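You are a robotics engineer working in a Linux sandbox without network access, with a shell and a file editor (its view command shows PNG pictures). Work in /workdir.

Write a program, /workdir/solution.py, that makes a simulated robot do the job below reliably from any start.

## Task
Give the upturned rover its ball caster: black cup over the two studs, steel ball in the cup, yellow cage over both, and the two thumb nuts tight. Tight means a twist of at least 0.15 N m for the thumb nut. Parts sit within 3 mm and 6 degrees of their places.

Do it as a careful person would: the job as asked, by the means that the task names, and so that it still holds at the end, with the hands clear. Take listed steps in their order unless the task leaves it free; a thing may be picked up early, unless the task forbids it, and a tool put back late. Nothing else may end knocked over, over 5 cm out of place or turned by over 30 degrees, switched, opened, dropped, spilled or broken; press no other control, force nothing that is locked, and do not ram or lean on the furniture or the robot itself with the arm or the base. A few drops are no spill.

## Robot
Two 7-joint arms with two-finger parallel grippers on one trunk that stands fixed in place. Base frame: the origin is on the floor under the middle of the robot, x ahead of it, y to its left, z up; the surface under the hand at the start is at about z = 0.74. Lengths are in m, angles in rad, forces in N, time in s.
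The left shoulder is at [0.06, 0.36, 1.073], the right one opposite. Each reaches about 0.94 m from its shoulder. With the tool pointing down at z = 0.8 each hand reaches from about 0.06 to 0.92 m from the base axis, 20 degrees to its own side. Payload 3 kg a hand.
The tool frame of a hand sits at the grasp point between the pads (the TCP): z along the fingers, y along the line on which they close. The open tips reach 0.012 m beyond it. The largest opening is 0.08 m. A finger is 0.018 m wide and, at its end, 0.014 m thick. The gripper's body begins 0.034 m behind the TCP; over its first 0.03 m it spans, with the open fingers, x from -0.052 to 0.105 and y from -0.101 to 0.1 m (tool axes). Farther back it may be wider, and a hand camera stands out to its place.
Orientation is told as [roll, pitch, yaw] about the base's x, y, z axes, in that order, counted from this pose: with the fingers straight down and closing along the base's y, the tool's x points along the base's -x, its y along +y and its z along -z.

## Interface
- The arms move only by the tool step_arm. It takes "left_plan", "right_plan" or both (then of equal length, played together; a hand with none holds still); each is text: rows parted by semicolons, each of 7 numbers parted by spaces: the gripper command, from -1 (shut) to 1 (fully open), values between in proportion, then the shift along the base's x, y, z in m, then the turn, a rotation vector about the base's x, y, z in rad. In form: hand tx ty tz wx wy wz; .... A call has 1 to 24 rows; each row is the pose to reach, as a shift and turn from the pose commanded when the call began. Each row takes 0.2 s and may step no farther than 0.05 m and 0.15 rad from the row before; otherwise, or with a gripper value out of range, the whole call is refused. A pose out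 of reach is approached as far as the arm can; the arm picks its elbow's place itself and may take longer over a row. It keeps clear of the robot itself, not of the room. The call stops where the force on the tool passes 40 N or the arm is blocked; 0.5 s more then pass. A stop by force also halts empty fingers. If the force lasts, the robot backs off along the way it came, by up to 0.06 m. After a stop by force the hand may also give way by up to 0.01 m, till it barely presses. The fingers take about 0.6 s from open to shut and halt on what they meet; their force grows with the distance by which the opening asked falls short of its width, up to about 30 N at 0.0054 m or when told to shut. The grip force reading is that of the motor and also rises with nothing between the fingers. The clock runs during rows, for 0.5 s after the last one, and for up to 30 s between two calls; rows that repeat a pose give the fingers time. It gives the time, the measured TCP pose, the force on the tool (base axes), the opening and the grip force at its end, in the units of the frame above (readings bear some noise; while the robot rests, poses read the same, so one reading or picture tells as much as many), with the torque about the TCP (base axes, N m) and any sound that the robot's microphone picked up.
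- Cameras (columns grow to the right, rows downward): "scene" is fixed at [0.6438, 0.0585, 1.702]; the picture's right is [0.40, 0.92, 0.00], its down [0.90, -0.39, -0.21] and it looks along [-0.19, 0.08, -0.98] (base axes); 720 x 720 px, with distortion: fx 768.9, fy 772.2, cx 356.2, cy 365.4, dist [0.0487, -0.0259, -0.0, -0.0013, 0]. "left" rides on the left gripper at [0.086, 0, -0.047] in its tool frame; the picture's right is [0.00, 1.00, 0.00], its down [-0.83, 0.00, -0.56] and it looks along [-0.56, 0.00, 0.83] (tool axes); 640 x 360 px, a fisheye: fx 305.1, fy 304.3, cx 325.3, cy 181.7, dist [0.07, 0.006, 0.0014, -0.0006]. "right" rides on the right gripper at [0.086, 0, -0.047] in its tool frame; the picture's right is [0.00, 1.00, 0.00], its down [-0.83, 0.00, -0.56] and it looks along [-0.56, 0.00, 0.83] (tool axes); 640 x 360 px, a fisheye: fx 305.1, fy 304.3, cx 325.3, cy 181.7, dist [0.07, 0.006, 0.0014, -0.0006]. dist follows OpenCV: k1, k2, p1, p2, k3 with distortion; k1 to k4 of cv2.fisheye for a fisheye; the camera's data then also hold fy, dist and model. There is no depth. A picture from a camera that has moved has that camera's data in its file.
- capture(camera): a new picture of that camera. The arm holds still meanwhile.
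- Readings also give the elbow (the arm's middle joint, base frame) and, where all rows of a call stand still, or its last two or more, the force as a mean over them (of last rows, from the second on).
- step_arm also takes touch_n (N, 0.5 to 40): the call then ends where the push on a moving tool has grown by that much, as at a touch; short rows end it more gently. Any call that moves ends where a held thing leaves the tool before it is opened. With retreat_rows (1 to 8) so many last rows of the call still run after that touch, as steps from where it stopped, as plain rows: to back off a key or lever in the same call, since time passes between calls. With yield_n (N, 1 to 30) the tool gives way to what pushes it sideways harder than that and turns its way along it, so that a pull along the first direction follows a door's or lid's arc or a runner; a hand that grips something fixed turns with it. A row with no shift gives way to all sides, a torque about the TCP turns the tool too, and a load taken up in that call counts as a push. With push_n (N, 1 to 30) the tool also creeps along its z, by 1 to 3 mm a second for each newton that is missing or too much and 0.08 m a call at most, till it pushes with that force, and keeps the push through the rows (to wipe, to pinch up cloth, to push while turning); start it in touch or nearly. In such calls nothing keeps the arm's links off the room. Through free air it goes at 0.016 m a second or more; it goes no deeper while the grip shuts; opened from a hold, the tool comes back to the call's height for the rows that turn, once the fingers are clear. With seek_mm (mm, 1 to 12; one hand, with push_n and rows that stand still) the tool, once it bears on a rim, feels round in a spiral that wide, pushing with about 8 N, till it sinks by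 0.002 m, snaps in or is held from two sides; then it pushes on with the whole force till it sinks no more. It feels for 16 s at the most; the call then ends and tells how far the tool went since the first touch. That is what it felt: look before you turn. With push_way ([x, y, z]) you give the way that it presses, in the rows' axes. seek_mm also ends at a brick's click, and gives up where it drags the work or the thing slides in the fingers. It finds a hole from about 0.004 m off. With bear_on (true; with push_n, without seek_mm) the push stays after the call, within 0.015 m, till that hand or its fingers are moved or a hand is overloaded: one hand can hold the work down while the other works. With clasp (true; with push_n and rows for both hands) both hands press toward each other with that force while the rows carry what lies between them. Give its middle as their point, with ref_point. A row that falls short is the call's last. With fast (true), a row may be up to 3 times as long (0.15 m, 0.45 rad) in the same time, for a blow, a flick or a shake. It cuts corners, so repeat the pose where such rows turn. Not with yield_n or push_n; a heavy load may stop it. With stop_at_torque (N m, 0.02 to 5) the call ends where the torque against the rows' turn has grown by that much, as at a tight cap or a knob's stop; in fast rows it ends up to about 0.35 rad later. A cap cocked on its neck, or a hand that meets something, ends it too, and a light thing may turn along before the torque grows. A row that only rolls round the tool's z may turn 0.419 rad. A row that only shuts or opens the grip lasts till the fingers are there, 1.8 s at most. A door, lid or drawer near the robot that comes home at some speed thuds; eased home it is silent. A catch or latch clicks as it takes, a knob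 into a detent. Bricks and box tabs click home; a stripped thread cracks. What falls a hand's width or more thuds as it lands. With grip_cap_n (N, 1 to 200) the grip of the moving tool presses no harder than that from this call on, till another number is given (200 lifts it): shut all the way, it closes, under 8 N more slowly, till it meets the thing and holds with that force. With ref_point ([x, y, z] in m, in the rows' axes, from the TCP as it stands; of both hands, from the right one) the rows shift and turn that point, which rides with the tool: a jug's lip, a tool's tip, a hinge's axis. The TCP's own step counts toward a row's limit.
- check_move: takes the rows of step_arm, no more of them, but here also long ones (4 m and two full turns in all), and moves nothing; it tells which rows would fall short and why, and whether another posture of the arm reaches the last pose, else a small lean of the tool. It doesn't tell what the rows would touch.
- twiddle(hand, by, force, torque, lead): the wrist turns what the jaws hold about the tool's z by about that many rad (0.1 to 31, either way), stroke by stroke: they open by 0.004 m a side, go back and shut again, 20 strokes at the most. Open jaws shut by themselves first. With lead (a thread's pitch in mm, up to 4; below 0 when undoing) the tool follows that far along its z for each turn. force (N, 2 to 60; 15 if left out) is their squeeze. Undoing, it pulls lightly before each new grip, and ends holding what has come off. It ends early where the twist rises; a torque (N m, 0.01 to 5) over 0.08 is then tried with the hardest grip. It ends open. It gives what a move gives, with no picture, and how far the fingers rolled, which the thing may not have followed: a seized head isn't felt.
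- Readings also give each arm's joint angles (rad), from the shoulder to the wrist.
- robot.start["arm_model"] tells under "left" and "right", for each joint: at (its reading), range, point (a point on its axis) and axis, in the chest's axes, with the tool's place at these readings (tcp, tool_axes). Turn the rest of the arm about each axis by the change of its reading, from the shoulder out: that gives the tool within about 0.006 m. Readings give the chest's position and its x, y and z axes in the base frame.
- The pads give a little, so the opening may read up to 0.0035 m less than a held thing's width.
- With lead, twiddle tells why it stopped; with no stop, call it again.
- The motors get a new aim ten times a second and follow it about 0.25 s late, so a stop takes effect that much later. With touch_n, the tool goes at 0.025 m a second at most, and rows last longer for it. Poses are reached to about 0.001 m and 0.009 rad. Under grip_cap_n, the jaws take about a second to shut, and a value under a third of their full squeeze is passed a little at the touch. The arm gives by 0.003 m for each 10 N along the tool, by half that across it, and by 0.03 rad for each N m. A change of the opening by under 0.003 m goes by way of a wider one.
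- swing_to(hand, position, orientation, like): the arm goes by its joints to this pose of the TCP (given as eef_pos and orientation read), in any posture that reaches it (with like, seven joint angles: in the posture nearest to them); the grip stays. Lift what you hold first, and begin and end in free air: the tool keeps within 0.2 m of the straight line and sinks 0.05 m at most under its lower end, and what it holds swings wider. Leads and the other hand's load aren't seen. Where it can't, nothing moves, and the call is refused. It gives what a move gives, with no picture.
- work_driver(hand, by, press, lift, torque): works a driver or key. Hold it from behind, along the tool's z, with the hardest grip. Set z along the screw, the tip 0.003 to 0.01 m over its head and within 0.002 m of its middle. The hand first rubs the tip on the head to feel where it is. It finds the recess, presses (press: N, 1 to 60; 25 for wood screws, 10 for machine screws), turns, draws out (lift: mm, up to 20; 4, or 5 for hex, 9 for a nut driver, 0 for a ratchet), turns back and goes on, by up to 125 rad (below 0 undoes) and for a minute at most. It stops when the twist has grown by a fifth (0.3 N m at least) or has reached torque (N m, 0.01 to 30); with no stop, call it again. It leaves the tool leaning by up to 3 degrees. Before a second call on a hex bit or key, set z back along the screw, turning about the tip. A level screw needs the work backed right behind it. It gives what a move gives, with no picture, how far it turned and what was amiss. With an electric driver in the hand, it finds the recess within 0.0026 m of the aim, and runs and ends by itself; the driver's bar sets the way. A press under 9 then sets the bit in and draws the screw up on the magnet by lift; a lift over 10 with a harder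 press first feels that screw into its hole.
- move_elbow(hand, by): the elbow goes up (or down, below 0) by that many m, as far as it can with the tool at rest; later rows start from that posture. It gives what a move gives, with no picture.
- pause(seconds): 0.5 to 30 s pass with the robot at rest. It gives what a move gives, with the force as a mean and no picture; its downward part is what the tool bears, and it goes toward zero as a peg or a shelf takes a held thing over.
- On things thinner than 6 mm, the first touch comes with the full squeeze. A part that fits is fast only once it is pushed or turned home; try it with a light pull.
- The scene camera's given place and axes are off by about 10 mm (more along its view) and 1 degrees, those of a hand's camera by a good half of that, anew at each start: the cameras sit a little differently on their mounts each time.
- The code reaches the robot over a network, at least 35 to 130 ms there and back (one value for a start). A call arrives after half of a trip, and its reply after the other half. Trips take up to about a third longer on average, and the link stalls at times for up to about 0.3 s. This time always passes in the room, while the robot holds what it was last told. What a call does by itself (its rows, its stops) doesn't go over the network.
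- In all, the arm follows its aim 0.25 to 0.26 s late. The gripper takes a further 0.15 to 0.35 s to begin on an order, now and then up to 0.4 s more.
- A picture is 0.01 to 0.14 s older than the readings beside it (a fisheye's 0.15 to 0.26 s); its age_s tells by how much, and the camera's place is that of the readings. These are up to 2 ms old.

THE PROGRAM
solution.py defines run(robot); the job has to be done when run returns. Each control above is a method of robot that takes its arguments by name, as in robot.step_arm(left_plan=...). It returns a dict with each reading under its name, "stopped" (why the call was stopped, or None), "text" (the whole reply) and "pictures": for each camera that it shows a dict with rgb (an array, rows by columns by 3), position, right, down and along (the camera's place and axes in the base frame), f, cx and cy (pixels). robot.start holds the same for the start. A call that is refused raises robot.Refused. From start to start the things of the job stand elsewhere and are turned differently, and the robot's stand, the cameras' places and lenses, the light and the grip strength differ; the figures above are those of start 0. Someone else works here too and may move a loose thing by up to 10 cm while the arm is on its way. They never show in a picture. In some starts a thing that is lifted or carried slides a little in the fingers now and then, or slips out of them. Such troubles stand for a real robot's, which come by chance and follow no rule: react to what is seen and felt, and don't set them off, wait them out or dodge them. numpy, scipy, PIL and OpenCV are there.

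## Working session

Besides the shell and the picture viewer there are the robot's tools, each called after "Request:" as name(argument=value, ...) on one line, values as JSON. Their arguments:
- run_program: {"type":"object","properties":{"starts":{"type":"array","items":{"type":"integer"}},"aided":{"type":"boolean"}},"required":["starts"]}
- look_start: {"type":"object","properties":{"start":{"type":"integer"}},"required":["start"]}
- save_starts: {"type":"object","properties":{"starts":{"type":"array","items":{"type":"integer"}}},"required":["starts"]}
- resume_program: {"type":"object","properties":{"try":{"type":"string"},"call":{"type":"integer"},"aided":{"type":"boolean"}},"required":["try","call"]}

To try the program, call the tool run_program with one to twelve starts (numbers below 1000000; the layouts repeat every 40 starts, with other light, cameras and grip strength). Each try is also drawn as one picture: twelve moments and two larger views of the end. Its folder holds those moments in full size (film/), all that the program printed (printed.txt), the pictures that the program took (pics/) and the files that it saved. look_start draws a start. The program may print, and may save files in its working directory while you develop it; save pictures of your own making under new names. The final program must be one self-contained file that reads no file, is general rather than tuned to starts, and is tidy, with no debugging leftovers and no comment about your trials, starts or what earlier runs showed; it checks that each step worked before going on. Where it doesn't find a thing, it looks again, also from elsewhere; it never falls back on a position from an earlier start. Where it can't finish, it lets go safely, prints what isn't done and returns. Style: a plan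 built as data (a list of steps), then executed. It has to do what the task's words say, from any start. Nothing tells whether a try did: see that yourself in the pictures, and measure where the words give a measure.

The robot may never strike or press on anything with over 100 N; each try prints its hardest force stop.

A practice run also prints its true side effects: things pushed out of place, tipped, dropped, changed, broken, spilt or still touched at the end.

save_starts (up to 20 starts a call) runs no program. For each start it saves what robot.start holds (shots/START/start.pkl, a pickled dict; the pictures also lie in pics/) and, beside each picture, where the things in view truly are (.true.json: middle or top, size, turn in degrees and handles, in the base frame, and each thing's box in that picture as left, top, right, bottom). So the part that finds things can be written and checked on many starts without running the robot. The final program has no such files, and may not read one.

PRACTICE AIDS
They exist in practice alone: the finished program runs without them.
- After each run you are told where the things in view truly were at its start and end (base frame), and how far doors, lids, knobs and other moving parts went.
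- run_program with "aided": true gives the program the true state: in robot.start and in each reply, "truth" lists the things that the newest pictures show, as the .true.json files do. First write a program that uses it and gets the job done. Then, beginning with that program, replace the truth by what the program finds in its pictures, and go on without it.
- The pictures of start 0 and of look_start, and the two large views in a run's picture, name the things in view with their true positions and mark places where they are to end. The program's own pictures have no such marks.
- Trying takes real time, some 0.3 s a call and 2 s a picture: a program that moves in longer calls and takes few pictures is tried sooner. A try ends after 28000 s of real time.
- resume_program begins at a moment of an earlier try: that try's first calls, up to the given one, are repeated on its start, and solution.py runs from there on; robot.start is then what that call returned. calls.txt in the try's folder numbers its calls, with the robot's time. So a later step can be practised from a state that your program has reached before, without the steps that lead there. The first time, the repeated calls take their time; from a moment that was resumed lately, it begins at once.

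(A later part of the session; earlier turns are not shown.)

```bash
cd /workdir/dev; wc -l src/*.py; cat src/a_head.py src/b_vision.py
```

```text
  205 src/a_head.py
  320 src/b_vision.py
  218 src/c_find.py
  162 src/d_hand.py
  149 src/e_choose.py
  652 src/f_job.py
 1706 total
"""Fit the ball caster to the upturned rover.

The cameras survey the table, models of the parts are fitted to the edges in close views,
and every approach is guarded by touch.  The job is a list of steps (see make_plan); each
step checks its own result and is tried again when it fails.
"""
import copy
from collections import namedtuple

import cv2
import numpy as np
from scipy.spatial.transform import Rotation

# ---------------------------------------------------------------- measures (m, rad, N)

TABLE_Z = 0.74
BOARD_HEIGHT = 0.005

# The rover's frame lies on its deck midway between the studs; x runs through both studs
# and y toward the motors.
DECK_HEIGHT, DECK_THICKNESS = 0.050, 0.007
DECK_HALF_WIDTH, DECK_FRONT, DECK_BACK = 0.071, -0.0297, 0.1322
STUD_X, STUD_RADIUS, STUD_HEIGHT = 0.052, 0.0029, 0.024
MOTOR_X, MOTOR_Y, MOTOR_HALF_X, MOTOR_HALF_Y, MOTOR_HEIGHT = 0.046, 0.1043, 0.0209, 0.0202, 0.0215
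WHEEL_X, WHEEL_HALF_WIDTH, WHEEL_RADIUS, WHEEL_TOP = 0.088, 0.010, 0.038, 0.045

# Cup, cage and nut have their frames in the middle of their undersides, the ball at its foot.
PLATE_HALF_LENGTH, PLATE_HALF_WIDTH, PLATE_THICKNESS = 0.0657, 0.0207, 0.0061
HOLE_RADIUS = 0.0036
Boss = namedtuple("Boss", "radius bore top")
BOSS = {"cup": Boss(0.0149, 0.0094, 0.024), "cage": Boss(0.0192, 0.0112, 0.036)}
NUT_RADIUS, NUT_BORE, NUT_HEIGHT = 0.0125, 0.0034, 0.013
BALL_RADIUS = 0.0125

SHOULDER = {"left": np.array([0.06, 0.36, 1.073]), "right": np.array([0.06, -0.36, 1.073])}
FULL_OPENING = 0.08
UP = np.array([0.0, 0.0, 1.0])


class Setback(Exception):
    """An action did not have the effect that it should have had."""


class Blocked(Setback):
    """A hand met something on its way to this pose."""

    def __init__(self, message, pose):
        super().__init__(message)
        self.pose = pose


# ---------------------------------------------------------------- geometry

def rotation(vector):
    return Rotation.from_rotvec(vector).as_matrix()


def rotation_vector(matrix):
    return Rotation.from_matrix(matrix).as_rotvec()


def heading(angle):
    return np.stack([np.cos(angle), np.sin(angle), np.zeros_like(angle)], axis=-1)


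def bearing(vector):
    return float(np.arctan2(vector[1], vector[0]))


def wrap(angle, period=2 * np.pi):
    return (angle + period / 2) % period - period / 2


def ramp(values, low, high):
    return np.clip((values - low) / (high - low), 0.0, 1.0)


def at_height(point, z):
    return np.array([point[0], point[1], z])


def flat_distance(a, b):
    return float(np.hypot(a[0] - b[0], a[1] - b[1]))


class Pose:
    """A frame: its origin and, as columns, its axes."""

    def __init__(self, origin, axes=None):
        self.origin = np.array(origin, float)
        self.axes = np.eye(3) if axes is None else axes

    @staticmethod
    def turned(origin, yaw, lean=0.0):
        """A frame turned about the vertical and then leant about its own y."""
        return Pose(origin, rotation(yaw * UP) @ rotation([0.0, lean, 0.0]))

    def __matmul__(self, other):
        return Pose(self.to_world(other.origin), self.axes @ other.axes)

    def inverse(self):
        return Pose(-self.axes.T @ self.origin, self.axes.T)

    def to_world(self, points):
        return np.asarray(points) @ self.axes.T + self.origin

    def to_local(self, points):
        return (np.asarray(points) - self.origin) @ self.axes

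    def nudged(self, change):
        """The frame shifted by change[:3] and turned by change[3:], in its own axes."""
        return self @ Pose(change[:3], rotation(change[3:]))

    def shifted(self, shift):
        return Pose(self.origin + shift, self.axes)

    @property
    def yaw(self):
        return bearing(self.axes[:, 0])

    @property
    def slant(self):
        return float(np.arccos(np.clip(self.axes[2, 2], -1.0, 1.0)))


# ---------------------------------------------------------------- shapes

Solid = namedtuple("Solid", "x y half_x half_y bottom top is_round")


def box(x, y, half_x, half_y, bottom, top):
    return Solid(x, y, half_x, half_y, bottom, top, False)


def cylinder(x, y, radius, bottom, top):
    return Solid(x, y, radius, radius, bottom, top, True)


def sideways_distance(solid, x, y):
    """How far points lie outside the solid as seen from above (below 0: inside)."""
    if solid.is_round:
        return np.hypot(x - solid.x, y - solid.y) - solid.half_x
    return np.maximum(abs(x - solid.x) - solid.half_x, abs(y - solid.y) - solid.half_y)


def solid_points(solid, spacing):
    """A lattice of points that fills a box or covers a cylinder's side."""
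    spans = [(solid.x - solid.half_x, solid.x + solid.half_x),
             (solid.y - solid.half_y, solid.y + solid.half_y), (solid.bottom, solid.top)]
    ticks = [np.linspace(low, high, int((high - low) / spacing) + 2) for low, high in spans]
    if solid.is_round:
        rim = solid.half_x * heading(np.arange(16) * np.pi / 8) + (solid.x, solid.y, 0.0)
        return np.concatenate([rim + z * UP for z in ticks[2]])
    return np.stack(np.meshgrid(*ticks), axis=-1).reshape(-1, 3)


DECK = box(0.0, (DECK_FRONT + DECK_BACK) / 2, DECK_HALF_WIDTH, (DECK_BACK - DECK_FRONT) / 2,
           -DECK_THICKNESS, 0.0)
STUDS = [cylinder(side * STUD_X, 0.0, STUD_RADIUS, 0.0, STUD_HEIGHT) for side in (-1, 1)]
MOTORS = [box(side * MOTOR_X, MOTOR_Y, MOTOR_HALF_X, MOTOR_HALF_Y, 0.0, MOTOR_HEIGHT)
          for side in (-1, 1)]
WHEELS = [box(side * WHEEL_X, MOTOR_Y, WHEEL_HALF_WIDTH, WHEEL_RADIUS,
              WHEEL_TOP - 2 * WHEEL_RADIUS, WHEEL_TOP) for side in (-1, 1)]
PLATE = box(0.0, 0.0, PLATE_HALF_LENGTH, PLATE_HALF_WIDTH, 0.0, PLATE_THICKNESS)
SOLIDS = {
    "rover": [DECK, *STUDS, *MOTORS, *WHEELS],
    "cup": [PLATE, cylinder(0.0, 0.0, BOSS["cup"].radius, PLATE_THICKNESS, BOSS["cup"].top)],
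    "cage": [PLATE, cylinder(0.0, 0.0, BOSS["cage"].radius, PLATE_THICKNESS, BOSS["cage"].top)],
    "nut": [cylinder(0.0, 0.0, NUT_RADIUS, 0.0, NUT_HEIGHT)],
    "ball": [cylinder(0.0, 0.0, BALL_RADIUS, 0.0, 2 * BALL_RADIUS)],
}

# A hand's frame is at its grasp point; with the fingers down, z is up, the fingers close
# along y and the camera is on the side of -x.  The palm is a cross of body and camera mount.
PALM = [box(0.0, 0.0, 0.03, 0.101, 0.034, 0.064), box(-0.0265, 0.0, 0.0785, 0.027, 0.034, 0.064)]


def finger_solids(opening):
    return [box(0.0, side * (opening + thickness) / 2, 0.009, thickness / 2, bottom, top)
            for side in (-1, 1)
            for thickness, bottom, top in ((0.016, -0.012, 0.006), (0.024, 0.006, 0.034))]


class Thing:
    """The rover or a part, where it is believed to be."""

    def __init__(self, kind, pose):
        self.kind = kind
        self.pose = pose

    @property
    def position(self):
        return self.pose.origin

    def distance(self, points, with_space_below=False):
        """How far points lie outside the thing, or outside it and all that it covers."""
        x, y, z = np.moveaxis(self.pose.to_local(points), -1, 0)
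        distances = []
        for solid in SOLIDS[self.kind]:
            above = z - solid.top
            upright = above if with_space_below else np.maximum(above, solid.bottom - z)
            distances.append(np.maximum(sideways_distance(solid, x, y), upright))
        return np.min(distances, axis=0)


# ---------------------------------------------------------------- pictures

class Mount:
    """How a camera really sits, as a nudge from where it is said to sit."""

    def __init__(self):
        self.error = np.zeros(6)
        self.calibrated = False


class Grid:
    """Square cells over the table; rows run along x and columns along y."""

    def __init__(self, low, high, step):
        self.low, self.step = np.array(low[:2]), step
        ticks = [np.arange(low[axis], high[axis] + step / 2, step) for axis in (0, 1)]
        self.x, self.y = np.meshgrid(*ticks, indexing="ij")

    @staticmethod
    def around(centre, radius, step):
        return Grid(centre - radius, centre + radius, step)

    def points(self, z):
        return np.stack([self.x, self.y, np.full_like(self.x, z)], axis=-1)

    def read(self, values, points):
        cells = np.rint((points[..., :2] - self.low) / self.step).astype(int)
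        cells = np.clip(cells, 0, np.array(self.x.shape) - 1)
        return values[cells[..., 0], cells[..., 1]]

    def disc(self, radius):
        size = 2 * int(round(radius / self.step)) + 1
        return cv2.getStructuringElement(cv2.MORPH_ELLIPSE, (size, size))


class View:
    """A picture and the camera that took it."""

    def __init__(self, picture, mount):
        self.rgb = np.asarray(picture["rgb"], np.float32)
        self.lens = picture
        self.mount = mount
        self.stated_pose = Pose(picture["position"], np.column_stack(
            [picture["right"], picture["down"], picture["along"]]))
        self.usable = np.zeros(self.rgb.shape[:2], np.uint8)
        self.usable[3:-3, 3:-3] = 1

    @property
    def pose(self):
        return self.stated_pose.nudged(self.mount.error)

    def project(self, points, pose=None):
        x, y, z = np.moveaxis((pose or self.pose).to_local(points), -1, 0)
        off_axis = np.hypot(x, y) + 1e-12
        angle = np.arctan2(off_axis, z)
        k = self.lens["dist"]
        if self.lens["model"] == "fisheye":
            angle = np.minimum(angle, 1.5)
            radius = angle * np.polyval([k[3], k[2], k[1], k[0], 1.0], angle ** 2)
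        else:
            slope = np.tan(np.minimum(angle, 0.9))
            radius = slope * np.polyval([k[4], k[1], k[0], 1.0], slope ** 2)
        return np.stack([self.lens["cx"] + self.lens["f"] * radius * x / off_axis,
                         self.lens["cy"] + self.lens["fy"] * radius * y / off_axis], axis=-1)

    def colours(self, pixels):
        pixels = pixels.astype(np.float32)
        return cv2.remap(self.rgb, pixels[..., 0], pixels[..., 1], cv2.INTER_CUBIC,
                         borderMode=cv2.BORDER_REPLICATE).clip(0, 255)

    def shows(self, pixels):
        cells = np.clip(np.rint(pixels).astype(int), 0, np.array(self.usable.shape[::-1]) - 1)
        return self.usable[cells[..., 1], cells[..., 0]] > 0

    def without(self, pose, solids):
        """The same view, less the part of the picture that these solids cover."""
        view = copy.copy(self)
        view.usable = self.usable.copy()
        for solid in solids:
            pixels = self.project(pose.to_world(solid_points(solid, 0.02)))
            hull = cv2.convexHull(np.rint(pixels).astype(np.int32))
            cv2.fillConvexPoly(view.usable, hull, 0)
            cv2.polylines(view.usable, [hull], True, 0, 5 if self.mount.calibrated else 40)
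        return view

    def from_above(self, grid, z):
        """The picture laid onto a level grid, and which cells it shows."""
        pixels = self.project(grid.points(z))
        return self.colours(pixels), self.shows(pixels)


# ---------------------------------------------------------------- outlines

# An outline runs anticlockwise as the camera sees it.  Its cue weighs red, green and blue so
# that the inside exceeds the outside; with no cue any contrast will do.
Outline = namedtuple("Outline", "points tangents cues")
BLUE, YELLOW = np.array([-1.0, -0.3, 0.3]), np.array([0.6, 0.4, -1.0])
DARK, ANY = np.array([-0.15, -0.25, -0.6]), np.zeros(3)
EDGE_SPACING = 0.002


def outline(points, tangents, cue):
    return Outline(points, np.broadcast_to(tangents, points.shape),
                   np.broadcast_to(cue, points.shape))


def line(start, end, cue, trim):
    start, end = np.array(start), np.array(end)
    length = np.linalg.norm(end - start)
    tangent = (end - start) / length
    along = np.linspace(trim, length - trim, max(2, int((length - 2 * trim) / EDGE_SPACING)))
    return outline(start + along[:, None] * tangent, tangent, cue)


def arc(centre, radius, cue, start=0.0, end=2 * np.pi):
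    count = max(2, int((end - start) * max(radius / EDGE_SPACING * 1.3, 3.0)))
    angles = start + (np.arange(count) + 0.5) / count * (end - start)
    return outline(centre + radius * heading(angles), heading(angles + np.pi / 2), cue)


def box_outlines(solid, eye, cue, trim, with_creases=False):
    """The box's silhouette and, if asked for, the top edges of the sides that face the eye."""
    signs = np.array([(1, -1), (1, 1), (-1, 1), (-1, -1)])
    corners = signs * (solid.half_x, solid.half_y) + (solid.x, solid.y)
    outlines = []
    for side, (start, end) in enumerate(zip(corners, np.roll(corners, -1, axis=0))):
        facing = (eye[:2] - start) @ heading(side * np.pi / 2)[:2] / (eye[2] - solid.top)
        z = solid.bottom if facing > 0 else solid.top
        outlines.append(line([*start, z], [*end, z], cue, trim))
        if with_creases and facing > 0.6:
            outlines.append(line([*start, solid.top], [*end, solid.top], ANY, trim))
    return outlines


def cylinder_outlines(solid, eye, cue, trim):
    """The far rim, the two flanks and the near foot."""
    foot, top = (np.array([solid.x, solid.y, z]) for z in (solid.bottom, solid.top))
    radius, toward, span = solid.half_x, bearing(eye - foot), flat_distance(eye, foot)
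    if span <= radius:
        return [arc(top, radius, cue)]
    half = np.arccos(radius / span)
    right, left = radius * heading(toward + half), radius * heading(toward - half)
    return [arc(top, radius, cue, toward + half, toward - half + 2 * np.pi),
            line(foot + right, top + right, cue, trim), line(top + left, foot + left, cue, trim),
            arc(foot, radius, cue, toward - half, toward + half)]


def outlines_of(kind, eye):
    """The edges of a thing as seen from the eye, all in the thing's own frame."""
    if kind == "rover":
        parts = box_outlines(DECK, eye, BLUE, 0.004)
        for stud in STUDS:
            parts += cylinder_outlines(stud, eye, ANY, 0.002)[1:3]
        for motor in MOTORS:
            parts += box_outlines(motor, eye, ANY, 0.008)
    elif kind == "nut":
        parts = cylinder_outlines(SOLIDS[kind][0], eye, YELLOW, 0.002)
        parts.append(arc(NUT_HEIGHT * UP, NUT_BORE, -YELLOW + 2 * DARK))
    else:
        cue = DARK if kind == "cup" else YELLOW
        parts = box_outlines(PLATE, eye, cue, 0.003, with_creases=True)
        parts += cylinder_outlines(SOLIDS[kind][1], eye, ANY, 0.002)[:3]
        parts.append(arc(BOSS[kind].top * UP, BOSS[kind].bore, ANY))
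        parts += [arc(np.array([stud.x, 0.0, PLATE_THICKNESS]), HOLE_RADIUS, ANY)
                  for stud in STUDS]
    return Outline(*(np.concatenate(column) for column in zip(*parts)))


# ---------------------------------------------------------------- fitting models to edges

Edges = namedtuple("Edges", "view points pixels normals expected")
Fit = namedtuple("Fit", "pose support")
FAINTEST_EDGE = 0.05

# How far a fit may expect to move a thing along and about its own axes.
HELD_STILL = 1e-6
LEVEL = np.array([0.02, 0.02, HELD_STILL, HELD_STILL, HELD_STILL, 0.2])
UPRIGHT = np.array([0.02, 0.02, 0.002, HELD_STILL, HELD_STILL, 0.2])
FREE = np.array([0.01, 0.01, 0.005, 0.02, 0.02, 0.2])
MOUNT_SPREAD = np.array([0.006, 0.006, 0.006, 0.012, 0.012, 0.012])


def in_sight(points, eye, things):
    """Which points are hidden from the eye by none of the things."""
    steps = np.geomspace(0.002, 0.14, 36)
    rays = (eye - points) / np.linalg.norm(eye - points, axis=1, keepdims=True)
    path = points[:, None] + steps[:, None] * rays[:, None]
    seen = np.ones(len(points), bool)
    for thing in things:
        seen &= (thing.distance(path) > 0.02 * steps - 0.0004).all(axis=1)
    return seen


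def find_edges(thing, view, others, reach):
    """The strongest edge within reach (pixels) across each visible point of the outlines."""
    eye = view.pose.origin
    model = outlines_of(thing.kind, thing.pose.to_local(eye))
    points = thing.pose.to_world(model.points)
    pixels = view.project(points)
    tangents = view.project(thing.pose.to_world(model.points + 1e-4 * model.tangents)) - pixels
    stride = np.linalg.norm(tangents, axis=1, keepdims=True) + 1e-12
    tangents /= stride
    normals = np.column_stack([-tangents[:, 1], tangents[:, 0]])
    cued = model.cues.any(axis=1)
    visible = view.shows(pixels) & in_sight(points, eye, [thing, *others]) & (stride[:, 0] > 0.03)
    if reach > 3 and cued.any():
        visible &= cued

    offsets = np.arange(-reach - 1.0, reach + 1.1, 0.25)
    across = pixels[:, None] + offsets[:, None] * normals[:, None]
    profiles = np.mean([view.colours(across + side * tangents[:, None]) for side in (-1, 0, 1)], 0)
    steps = profiles[:, :-6] - profiles[:, 6:]
    offsets = offsets[3:-3]
    strength = np.where(cued[:, None], (steps * model.cues[:, None]).sum(axis=2),
                        np.sqrt((steps ** 2).mean(axis=2)))
    strength /= profiles.mean(axis=(1, 2))[:, None] + 30.0

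    rows = np.arange(len(points))
    best = np.clip(strength.argmax(axis=1), 1, len(offsets) - 2)
    before, peak, after = (strength[rows, best + k] for k in (-1, 0, 1))
    found = visible & (peak > FAINTEST_EDGE) & (peak >= before) & (peak >= after)
    offset = offsets[best] + 0.125 * (before - after) / np.minimum(before - 2 * peak + after, -1e-9)
    return Edges(view, model.points[found], (pixels + offset[:, None] * normals)[found],
                 normals[found], int(visible.sum()))


def fit(thing, views, spread, others=(), reaches=(9, 6, 3, 2, 2), apparent=None):
    """Move a thing's model onto the edges in the views, and tell how much of it is there.

    Given where the thing appears to be in each view, their common mount is corrected too.
    """
    mount, calibrate = views[0].mount, apparent is not None
    others = [other for other in others if flat_distance(other.position, thing.position) < 0.25]
    spread = np.concatenate([spread, MOUNT_SPREAD]) if calibrate else spread
    state = np.concatenate([np.zeros(6), mount.error]) if calibrate else np.zeros(6)

    def misfit(state):
        pose = thing.pose.nudged(state[:6])
        gaps = []
        for seen in edges:
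            camera = seen.view.stated_pose.nudged(state[6:]) if calibrate else None
            pixels = seen.view.project(pose.to_world(seen.points), camera)
            gaps.append(((pixels - seen.pixels) * seen.normals).sum(axis=1))
        return np.concatenate(gaps)

    for reach in reaches:
        guesses, apparent = apparent or [thing.pose.nudged(state[:6])] * len(views), None
        edges = [find_edges(Thing(thing.kind, guess), view, others, reach)
                 for guess, view in zip(guesses, views)]
        gaps = misfit(state)
        slopes = np.column_stack([(misfit(state + nudge) - gaps) / 1e-6
                                  for nudge in 1e-6 * np.eye(len(state))])
        change = np.zeros_like(state)
        for scale in np.geomspace(reach, max(0.6, reach / 5), 8):
            weighted = slopes.T / (1 + ((gaps + slopes @ change) / scale) ** 2)
            change = -np.linalg.solve(weighted @ slopes + np.diag(spread ** -2.0),
                                      weighted @ gaps + state / spread ** 2)
        state = state + change
        if calibrate:
            mount.error = state[6:]

    agreeing = np.split(abs(misfit(state)) < 1.0, np.cumsum([len(seen.points) for seen in edges]))
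    support = min(hits.sum() / max(seen.expected, 12) for hits, seen in zip(agreeing, edges))
    return Fit(thing.pose.nudged(state[:6]), float(support))


def close_fit(thing, views, spread, others=()):
    """Fit a thing that is seen from so near that its creases may be taken for its outline."""
    first = fit(thing, views, spread, others, reaches=(12, 8, 5, 3, 2, 2))
    nearby = [Thing(thing.kind, first.pose @ Pose(0.001 * heading(angle)))
              for angle in np.arange(4) * np.pi / 2]
    return max([first] + [fit(guess, views, spread, others, reaches=(3, 2, 2)) for guess in nearby],
               key=lambda result: result.support)


def ball_likeness(view, centres):
    """A ball has a faint rim; it mirrors calm ground below its horizon and lamps above it."""
    toward = view.pose.origin - centres.mean(axis=0)
    pixel = np.linalg.norm(toward) / view.lens["f"]
    toward /= np.linalg.norm(toward)
    across = np.cross(toward, [1.0, 1.0, 0.0])
    across /= np.linalg.norm(across)
    axes = np.array([across, np.cross(toward, across), toward])

    def shade(offsets):
        return np.log(view.colours(view.project(centres[:, None] + offsets)) + 12.0)

    rim = heading(np.arange(40) * np.pi / 20) @ axes
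    inside, outside, beyond = (shade((BALL_RADIUS + k * pixel) * rim) for k in (-1, 1, 3))
    edge = abs(outside - inside).mean(axis=2) - abs(beyond - outside).mean(axis=2)

    disc = np.mgrid[-8:9, -8:9].reshape(2, -1).T / 8.0
    disc = disc[np.linalg.norm(disc, axis=1) < 0.97]
    facing = np.sqrt(1 - (disc ** 2).sum(axis=1))
    normals = np.column_stack([disc, facing]) @ axes
    rise = 2 * facing * normals[:, 2] - toward[2]
    ground, room = rise < -0.1, rise > 0.05
    mirrored = shade(BALL_RADIUS * normals)
    mirrored -= np.median(mirrored[:, ground], axis=1, keepdims=True)
    odd, bright = ramp(abs(mirrored).max(axis=2), 0.1, 0.3), ramp(mirrored.min(axis=2), 0.15, 0.5)
    return (np.clip(edge / 0.1, -1, 1).mean(axis=1) + (0.27 * odd + 0.4 * bright)[:, room].mean(1)
            - (0.18 * odd + 1.5 * bright)[:, ground].mean(axis=1))


def fit_ball(ball, views):
    """Find the ball near its believed place in each view, and cross the lines of sight."""
    centre = ball.position + BALL_RADIUS * UP
    centres = Grid.around(centre, 0.01, 0.0006).points(centre[2]).reshape(-1, 3)
    rises = np.linspace(-0.008, 0.008, 33)
    tracks, supports = [], []
    for view in views:
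        likeness = ball_likeness(view, centres)
        ray = centres[likeness.argmax()] - view.pose.origin
        tracks.append(view.pose.origin + ray + np.outer(rises / ray[2], ray) - BALL_RADIUS * UP)
        supports.append(likeness.max())
    costs = np.var(tracks, axis=0).sum(axis=1) / 0.0006 ** 2 + (rises / 0.005) ** 2
    foot = tracks[-1][np.where(tracks[-1][:, 2] > TABLE_Z - 0.0003, costs, np.inf).argmin()]
    return Fit(Pose(foot, ball.pose.axes), float(min(supports)))
```

```bash
cd /workdir/dev; cat src/c_find.py src/d_hand.py
```

```text
# ---------------------------------------------------------------- finding things

Sighting = namedtuple("Sighting", "score pose")
Pattern = namedtuple("Pattern", "height step radius period least_score")
PATTERNS = {
    "rover": Pattern(DECK_HEIGHT, 0.004, 0.19, 2 * np.pi, 0.5),
    "cup": Pattern(0.008, 0.0025, 0.09, np.pi, 0.55),
    "cage": Pattern(0.008, 0.0025, 0.09, np.pi, 0.55),
    "nut": Pattern(0.010, 0.0015, 0.03, None, 0.65),
    "ball": Pattern(0.015, 0.0015, 0.03, None, 0.08),
}
LEAST_BALL_SCORE = 0.85
LEAST_SUPPORT = {"rover": 0.4, "cup": 0.4, "cage": 0.4, "nut": 0.35, "ball": 0.35}


def blurred(image, grid, width):
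    return cv2.GaussianBlur(image, (0, 0), width / grid.step)


def shades(view, grid, z):
    """The view from above as logarithms, 0 for the colour of the bare table."""
    colours, shown = view.from_above(grid, z)
    pixels = np.log(view.rgb[::4, ::4].reshape(-1, 3) + 12.0)
    plain = pixels[np.ptp(pixels, axis=1) < 0.3]
    brightness = plain.mean(axis=1)
    table = np.median(plain[brightness >= np.median(brightness)], axis=0)
    return np.log(colours + 12.0) - table, shown


def tints(shade):
    """How surely each cell is blue, yellow or dark."""
    red, green, blue = np.moveaxis(shade, -1, 0)
    return {"blue": ramp(blue - np.maximum(red, green), 0.15, 0.4),
            "yellow": ramp(np.minimum(red, green) - blue, 0.3, 0.6),
            "dark": ramp(-shade.max(axis=-1), 0.35, 0.75)}


def contrast(shade, grid):
    """The change of shade over 2 mm at each cell."""
    smooth = blurred(shade, grid, 0.0008)
    slopes = np.gradient(smooth, grid.step, axis=(0, 1))
    return 0.002 * np.sqrt((slopes[0] ** 2 + slopes[1] ** 2).mean(axis=-1))


def sharpness(view, grid):
    """How much fine detail the picture has at each cell of the table."""
    shade = np.log(view.rgb + 12.0)
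    detail = abs(cv2.GaussianBlur(shade, (0, 0), 0.9) - cv2.GaussianBlur(shade, (0, 0), 2.2))
    detail = cv2.dilate(detail.mean(axis=2), np.ones((3, 3)))
    pixels = view.project(grid.points(TABLE_Z + BOARD_HEIGHT)).astype(np.float32)
    return cv2.remap(detail, pixels[..., 0], pixels[..., 1], cv2.INTER_LINEAR)


def template(kind, x, y):
    """Weights by tint that add up to about 1 on the thing and to 0 on an even ground."""
    def mean_of(region):
        return region / region.sum()

    def band(solid, inner, outer):
        distance = sideways_distance(solid, x, y)
        return (inner < distance) & (distance < outer)

    if kind == "rover":
        motors, wheels = (np.any([band(solid, -1, -0.002) for solid in solids], axis=0)
                          for solids in (MOTORS, WHEELS))
        deck = band(DECK, -1, -0.002) & ~motors & (y > PLATE_HALF_WIDTH + 0.005)
        around = band(DECK, 0.004, 0.02)
        return {"blue": mean_of(deck) - 0.4 * mean_of(motors) - 0.6 * mean_of(around),
                "dark": 0.25 * (mean_of(wheels) - mean_of(motors))}
    solid = SOLIDS[kind][0]
    if kind == "nut":
        around = mean_of(band(solid, 0.005, 0.013))
        return {"yellow": mean_of(band(solid, -0.008, -0.001)) - 1.5 * around, "blue": -around}
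    inside = band(solid, -1, -0.002) & (np.hypot(x, y) > BOSS[kind].radius)
    ends = abs(x) > PLATE_HALF_LENGTH
    around = band(solid, 0.003, 0.013)
    weights = mean_of(inside) - 0.6 * mean_of(around & ~ends) - 0.4 * mean_of(around & ends)
    return {"dark" if kind == "cup" else "yellow": weights}


def template_scores(kind, shade, shown, grid):
    """For each cell, the best match of the thing's template and the yaw that gives it."""
    pattern = PATTERNS[kind]
    layers = {name: np.where(shown, layer, 0.3).astype(np.float32)
              for name, layer in tints(shade).items()}
    half = int(pattern.radius / grid.step)
    x, y = np.mgrid[-half:half + 1, -half:half + 1] * grid.step
    yaws = np.arange(0.0, pattern.period, np.pi / 40) if pattern.period else np.zeros(1)
    scores = []
    for yaw in yaws:
        weights = template(kind, x * np.cos(yaw) + y * np.sin(yaw),
                           y * np.cos(yaw) - x * np.sin(yaw))
        scores.append(sum(cv2.filter2D(layers[name], -1, kernel.astype(np.float32))
                          for name, kernel in weights.items()))
    return np.max(scores, axis=0), yaws[np.argmax(scores, axis=0)]


def ball_scores(shade, shown, grid):
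    """The ball is a small, cool glint among reflections, on a calm and light ground."""
    half = int(PATTERNS["ball"].radius / grid.step)
    radius = np.hypot(*np.mgrid[-half:half + 1, -half:half + 1]) * grid.step

    def mean(image, inner, outer):
        ring = ((inner <= radius) & (radius < outer)).astype(np.float32)
        return cv2.filter2D(image.astype(np.float32), -1, ring / ring.sum())

    red, green, blue = np.moveaxis(shade, -1, 0)
    busy = ramp(contrast(shade, grid), 0.05, 0.15)
    painted = ramp(np.maximum(abs(red - green), red - blue), 0.2, 0.4)
    cool = blurred(blue + 0.7 * (blue - red), grid, 0.0015)
    ground = cv2.medianBlur(np.uint8(100 + 50 * cool.clip(-2, 3)), 2 * half + 1) / 50.0 - 2
    glint = cv2.dilate(cool, grid.disc(0.009)) - ground
    score = (ramp(glint, 0.15, 0.65) * mean(busy, 0.0, 0.011)
             - 1.5 * mean(np.maximum(busy, painted), 0.017, 0.022)
             - 1.5 * mean(painted, 0.0, 0.011) - ramp(-ground, 0.55, 1.0))
    return np.where(mean(shown, 0.0, 0.02) > 0.98, score, 0.0), np.zeros_like(score)


def sightings(kind, view, low, high):
    """Where a thing of this kind seems to stand between two corners of the table, best first."""
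    pattern = PATTERNS[kind]
    grid = Grid(low - pattern.radius, high + pattern.radius, pattern.step)
    shade, shown = shades(view, grid, TABLE_Z + pattern.height)
    if kind == "ball":
        scores, yaws = ball_scores(shade, shown, grid)
    else:
        scores, yaws = template_scores(kind, shade, shown, grid)
    scores[(grid.x < low[0]) | (grid.x > high[0]) | (grid.y < low[1]) | (grid.y > high[1])] = 0.0
    z = TABLE_Z + (DECK_HEIGHT if kind == "rover" else BOARD_HEIGHT / 2)
    found = []
    while scores.max() > pattern.least_score and len(found) < 6:
        cell = np.unravel_index(scores.argmax(), scores.shape)
        span = np.hypot(grid.x - grid.x[cell], grid.y - grid.y[cell])
        weights = np.maximum(scores - 0.9 * scores[cell], 0.0) * (span < 0.01)
        centre = [np.average(grid.x, weights=weights), np.average(grid.y, weights=weights), z]
        found.append(Sighting(float(scores[cell]), Pose.turned(centre, yaws[cell])))
        scores[span < 0.75 * pattern.radius] = 0.0
    if kind == "ball":
        fits = [fit_ball(Thing(kind, seen.pose), [view]) for seen in found]
        found = [Sighting(seen.score + result.support, result.pose)
                 for seen, result in zip(found, fits)
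                 if seen.score + result.support > LEAST_BALL_SCORE]
    return sorted(found, key=lambda seen: -seen.score)


def recognise(thing, view, radius, others, spread=UPRIGHT):
    """The pose of a thing within the radius of where it is believed to be, if it shows there."""
    period = PATTERNS[thing.kind].period
    found = sightings(thing.kind, view, thing.position - radius, thing.position + radius)
    found.sort(key=lambda seen: 2 * flat_distance(seen.pose.origin, thing.position) - seen.score)
    for sighting in unclaimed(found, thing.kind, others)[:3]:
        if thing.kind == "ball":
            return sighting.pose
        turn = wrap(sighting.pose.yaw - thing.pose.yaw, period) if period else 0.0
        guess = Thing(thing.kind, Pose.turned(sighting.pose.origin, thing.pose.yaw + turn))
        result = fit(guess, [view], spread, others)
        if result.support >= LEAST_SUPPORT[thing.kind]:
            return result.pose
    return None


def unclaimed(found, kind, things):
    """The sightings that are not of some thing which is known already."""
    return [sighting for sighting in found
            if all(flat_distance(sighting.pose.origin, thing.position) > 0.018
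                   for thing in things if thing.kind == kind)]


def ball_shows_in_cup(view, foot):
    """Whether the cup's mouth holds something that is neither black nor the deck's blue."""
    grid = Grid.around(foot, 0.005, 0.0005)
    shade, shown = shades(view, grid, foot[2] + 1.7 * BALL_RADIUS)
    return (shown & (shade.max(axis=-1) > -0.45) & (tints(shade)["blue"] < 0.5)).mean() > 0.2


def table_edge(roughness, shown, grid, things):
    """How far each cell lies inside the table's near edge: the last long line before the things."""
    nearest = min((thing.position for thing in things), key=lambda position: position[0])
    across = grid.y[0] - nearest[1]
    slopes = np.linspace(-0.15, 0.15, 31)[:, None]
    roughness = cv2.dilate(roughness, grid.disc(grid.step))
    for x in np.arange(nearest[0] - 0.008, nearest[0] - 0.16, -grid.step):
        lines = np.stack(np.broadcast_arrays(x + slopes * across, grid.y[0]), axis=-1)
        seen = grid.read(shown, lines)
        shares = (seen & (grid.read(roughness, lines) > 0.035)).sum(axis=1) / seen.sum(1).clip(150)
        if shares.max() > 0.75:
            return grid.x - x - slopes[shares.argmax()] * (grid.y - nearest[1])
    return grid.x - nearest[0] + 0.015


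class Ground:
    """What one view tells about the table between the known things."""

    LOW_CLUTTER, BULKY_CLUTTER = 0.012, 0.043

    def __init__(self, view, centre, things):
        self.grid = grid = Grid.around(centre, 0.36, 0.002)
        shade, in_picture = shades(view, grid, TABLE_Z + BOARD_HEIGHT)
        for thing in things:
            view = view.without(thing.pose, SOLIDS[thing.kind])
        shown = view.from_above(grid, TABLE_Z + BOARD_HEIGHT)[1]
        roughness = contrast(shade, grid)
        odd = (np.ptp(shade, axis=-1) > 0.5) | (shade.max(axis=-1) < -0.75)
        rough = np.uint8(shown & ((roughness > 0.07) | odd) | ~in_picture)
        bulky = cv2.morphologyEx(rough, cv2.MORPH_CLOSE, grid.disc(0.012))
        bulky = cv2.morphologyEx(bulky, cv2.MORPH_OPEN, grid.disc(0.02))
        self.heights = TABLE_Z + np.maximum(self.LOW_CLUTTER * rough, self.BULKY_CLUTTER * bulky)
        self.certainty = np.maximum(ramp(sharpness(view, grid), 0.0, 0.08) ** 2, odd | (bulky > 0))
        self.inland = table_edge(roughness, shown, grid, things)
        bare = np.uint8(shown & (rough == 0) & (bulky == 0) & (self.inland > 0))
        self.room = cv2.distanceTransform(bare, cv2.DIST_L2, 5) * grid.step

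    def under(self, points):
        """How likely points are to be inside something rather than in a soft shadow or in air."""
        inside = points[..., 2] < self.grid.read(self.heights, points)
        return inside * np.maximum(0.1, self.grid.read(self.certainty, points))


# ---------------------------------------------------------------- moving a hand

ROW_SHIFT, ROW_TURN, ROW_ROLL, MOST_ROWS = 0.035, 0.14, 0.4, 20
TRAVEL_Z = 0.88
SHUT = 0.0

# The wrist lies this far up the tool and off its axis, and the arm holds it this far at most.
WRIST_HEIGHT, WRIST_OFFSET, ARM_LENGTH = 0.22, 0.088, 0.718
LEAST_SPARE_REACH = 0.008
WRIST_MIDDLE, WRIST_RANGE = 0.8, 2.6
CAMERA_PLACE, CAMERA_TILT = np.array([-0.086, 0.0, 0.047]), 0.594


class Hand:
    """One arm with its gripper and camera."""

    def __init__(self, robot, name):
        self.robot, self.name = robot, name
        self.side = 1 if name == "left" else -1
        self.readings = robot.start
        self.aim = self.pose
        self.opening = FULL_OPENING
        self.mount = Mount()
        self.held = None
        self.grip = None
        self.picked_at = None

    def reading(self, key):
        return self.readings[f"{self.name}_{key}"]

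    @property
    def pose(self):
        return Pose(self.reading("eef_pos"),
                    Rotation.from_euler("xyz", self.reading("orientation")).as_matrix())

    @property
    def width(self):
        return self.reading("grip_width")

    def outward(self, point):
        return bearing(point - SHOULDER[self.name])

    def spare_reach(self, points, up=UP):
        """How much farther the arm could stretch with its grasp point at these points."""
        span = points + WRIST_HEIGHT * up - SHOULDER[self.name]
        along = span @ up
        across = np.linalg.norm(span - np.multiply.outer(along, up), axis=-1)
        return ARM_LENGTH - np.hypot(across - WRIST_OFFSET, along)

    def wrist_turn(self, pose):
        """How far the last joint is from the middle of its range."""
        return wrap(pose.yaw - self.outward(pose.origin) + self.side * WRIST_MIDDLE)

    def reaches(self, pose, sweep=0.0):
        return (self.spare_reach(pose.origin, pose.axes[:, 2]) > LEAST_SPARE_REACH
                and abs(self.wrist_turn(pose)) + sweep < WRIST_RANGE)

    def within_reach(self, pose, spare):
        """The pose, drawn toward the shoulder as far as needed."""
        lack = max(0.0, spare - self.spare_reach(pose.origin, pose.axes[:, 2]))
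        return pose.shifted(-lack * heading(self.outward(pose.origin)))

    def path(self, goal, row_shift, row_turn):
        """Poses from the present aim to the goal, turning the way that the wrist can."""
        ends = []
        for pose in (self.aim, goal):
            yaw = self.outward(pose.origin) - self.side * WRIST_MIDDLE + self.wrist_turn(pose)
            ends.append(np.array([*pose.origin, yaw,
                                  *rotation_vector(rotation(-yaw * UP) @ pose.axes)]))
        change = ends[1] - ends[0]
        count = int(max(np.linalg.norm(change[:3]) / row_shift,
                        (abs(change[3]) + np.linalg.norm(change[4:])) / row_turn)) + 1
        return [self.within_reach(Pose(way[:3], rotation(way[3] * UP) @ rotation(way[4:])), 0.004)
                for way in np.linspace(*ends, count + 1)[1:]]

    def play(self, rows, **options):
        """Run rows of (opening, pose) and tell why they were stopped, if they were."""
        numbers = [[2 * opening / FULL_OPENING - 1, *(pose.origin - self.aim.origin),
                    *rotation_vector(pose.axes @ self.aim.axes.T)] for opening, pose in rows]
        plan = ";".join(" ".join(f"{number:.5f}" for number in row) for row in numbers)
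        self.readings = self.robot.step_arm(**{f"{self.name}_plan": plan}, **options)
        self.opening, self.aim = rows[-1]
        if self.readings["stopped"]:
            self.aim = self.pose
        return self.readings["stopped"]

    def follow(self, goal, row_shift=ROW_SHIFT, row_turn=ROW_TURN, **options):
        rows = [(self.opening, pose) for pose in self.path(goal, row_shift, row_turn)]
        for first in range(0, len(rows), MOST_ROWS):
            stopped = self.play(rows[first:first + MOST_ROWS], **options)
            if stopped:
                return stopped
        return None

    def misses(self, goal, shift, turn):
        return (np.linalg.norm(self.pose.origin - goal.origin) > shift
                or np.linalg.norm(rotation_vector(self.pose.axes @ goal.axes.T)) > turn)

    def move(self, goal):
        """Go through free air."""
        for _ in range(3):
            stopped = self.follow(goal)
            if stopped:
                raise Setback(f"the {self.name} hand was stopped: {stopped}")
            if not self.misses(goal, 0.006, 0.05):
                return
            self.settle()
            if not self.misses(goal, 0.006, 0.05):
                return
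            self.aim = self.pose
        raise Setback(f"the {self.name} hand does not get to its goal")

    def feel(self, goal, force=4.0):
        """Go slowly, and tell whether a touch ended the move."""
        return bool(self.follow(goal, row_shift=0.005, touch_n=force))

    def settle(self):
        self.readings = self.robot.pause(seconds=0.5)
        self.aim = self.aim.nudged(0.5 * np.concatenate(
            [self.aim.to_local(self.pose.origin),
             rotation_vector(self.aim.axes.T @ self.pose.axes)]))

    def home_in(self, goal):
        """Trim the hand's pose onto a goal that is close by."""
        for _ in range(4):
            self.settle()
            if not self.misses(goal, 0.0006, 0.008):
                return
            self.move(goal)

    def rise(self):
        if self.aim.origin[2] < TRAVEL_Z - 0.02:
            self.move(Pose(at_height(self.aim.origin, TRAVEL_Z), self.aim.axes))

    def travel(self, goal):
        self.rise()
        if self.misses(goal, 0.002, 0.02):
            self.move(goal)

    def set_opening(self, opening):
        self.play([(opening, self.aim)])

    def look(self):
        self.settle()
        picture = self.robot.capture(camera=self.name)["pictures"][self.name]
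        return View(picture, self.mount).without(self.pose, finger_solids(self.width))

    def vantage(self, point, height, turn=0.0, leans=(0.4, 0.2, 0.0)):
        """A pose that has the point in mid-picture, from as nearly above as the arm allows."""
        yaw = self.outward(point) + turn
        for lean in leans:
            eye = point + height * (UP - np.tan(CAMERA_TILT - lean - 0.08) * heading(yaw))
            pose = Pose.turned(eye, yaw, lean) @ Pose(-CAMERA_PLACE)
            pose = Pose(at_height(pose.origin, max(pose.origin[2], TRAVEL_Z)), pose.axes)
            if self.spare_reach(pose.origin, pose.axes[:, 2]) > 0.02:
                break
        return self.within_reach(pose, 0.02)

    def park(self):
        self.travel(Pose([0.38, 0.42 * self.side, 1.08]))
```

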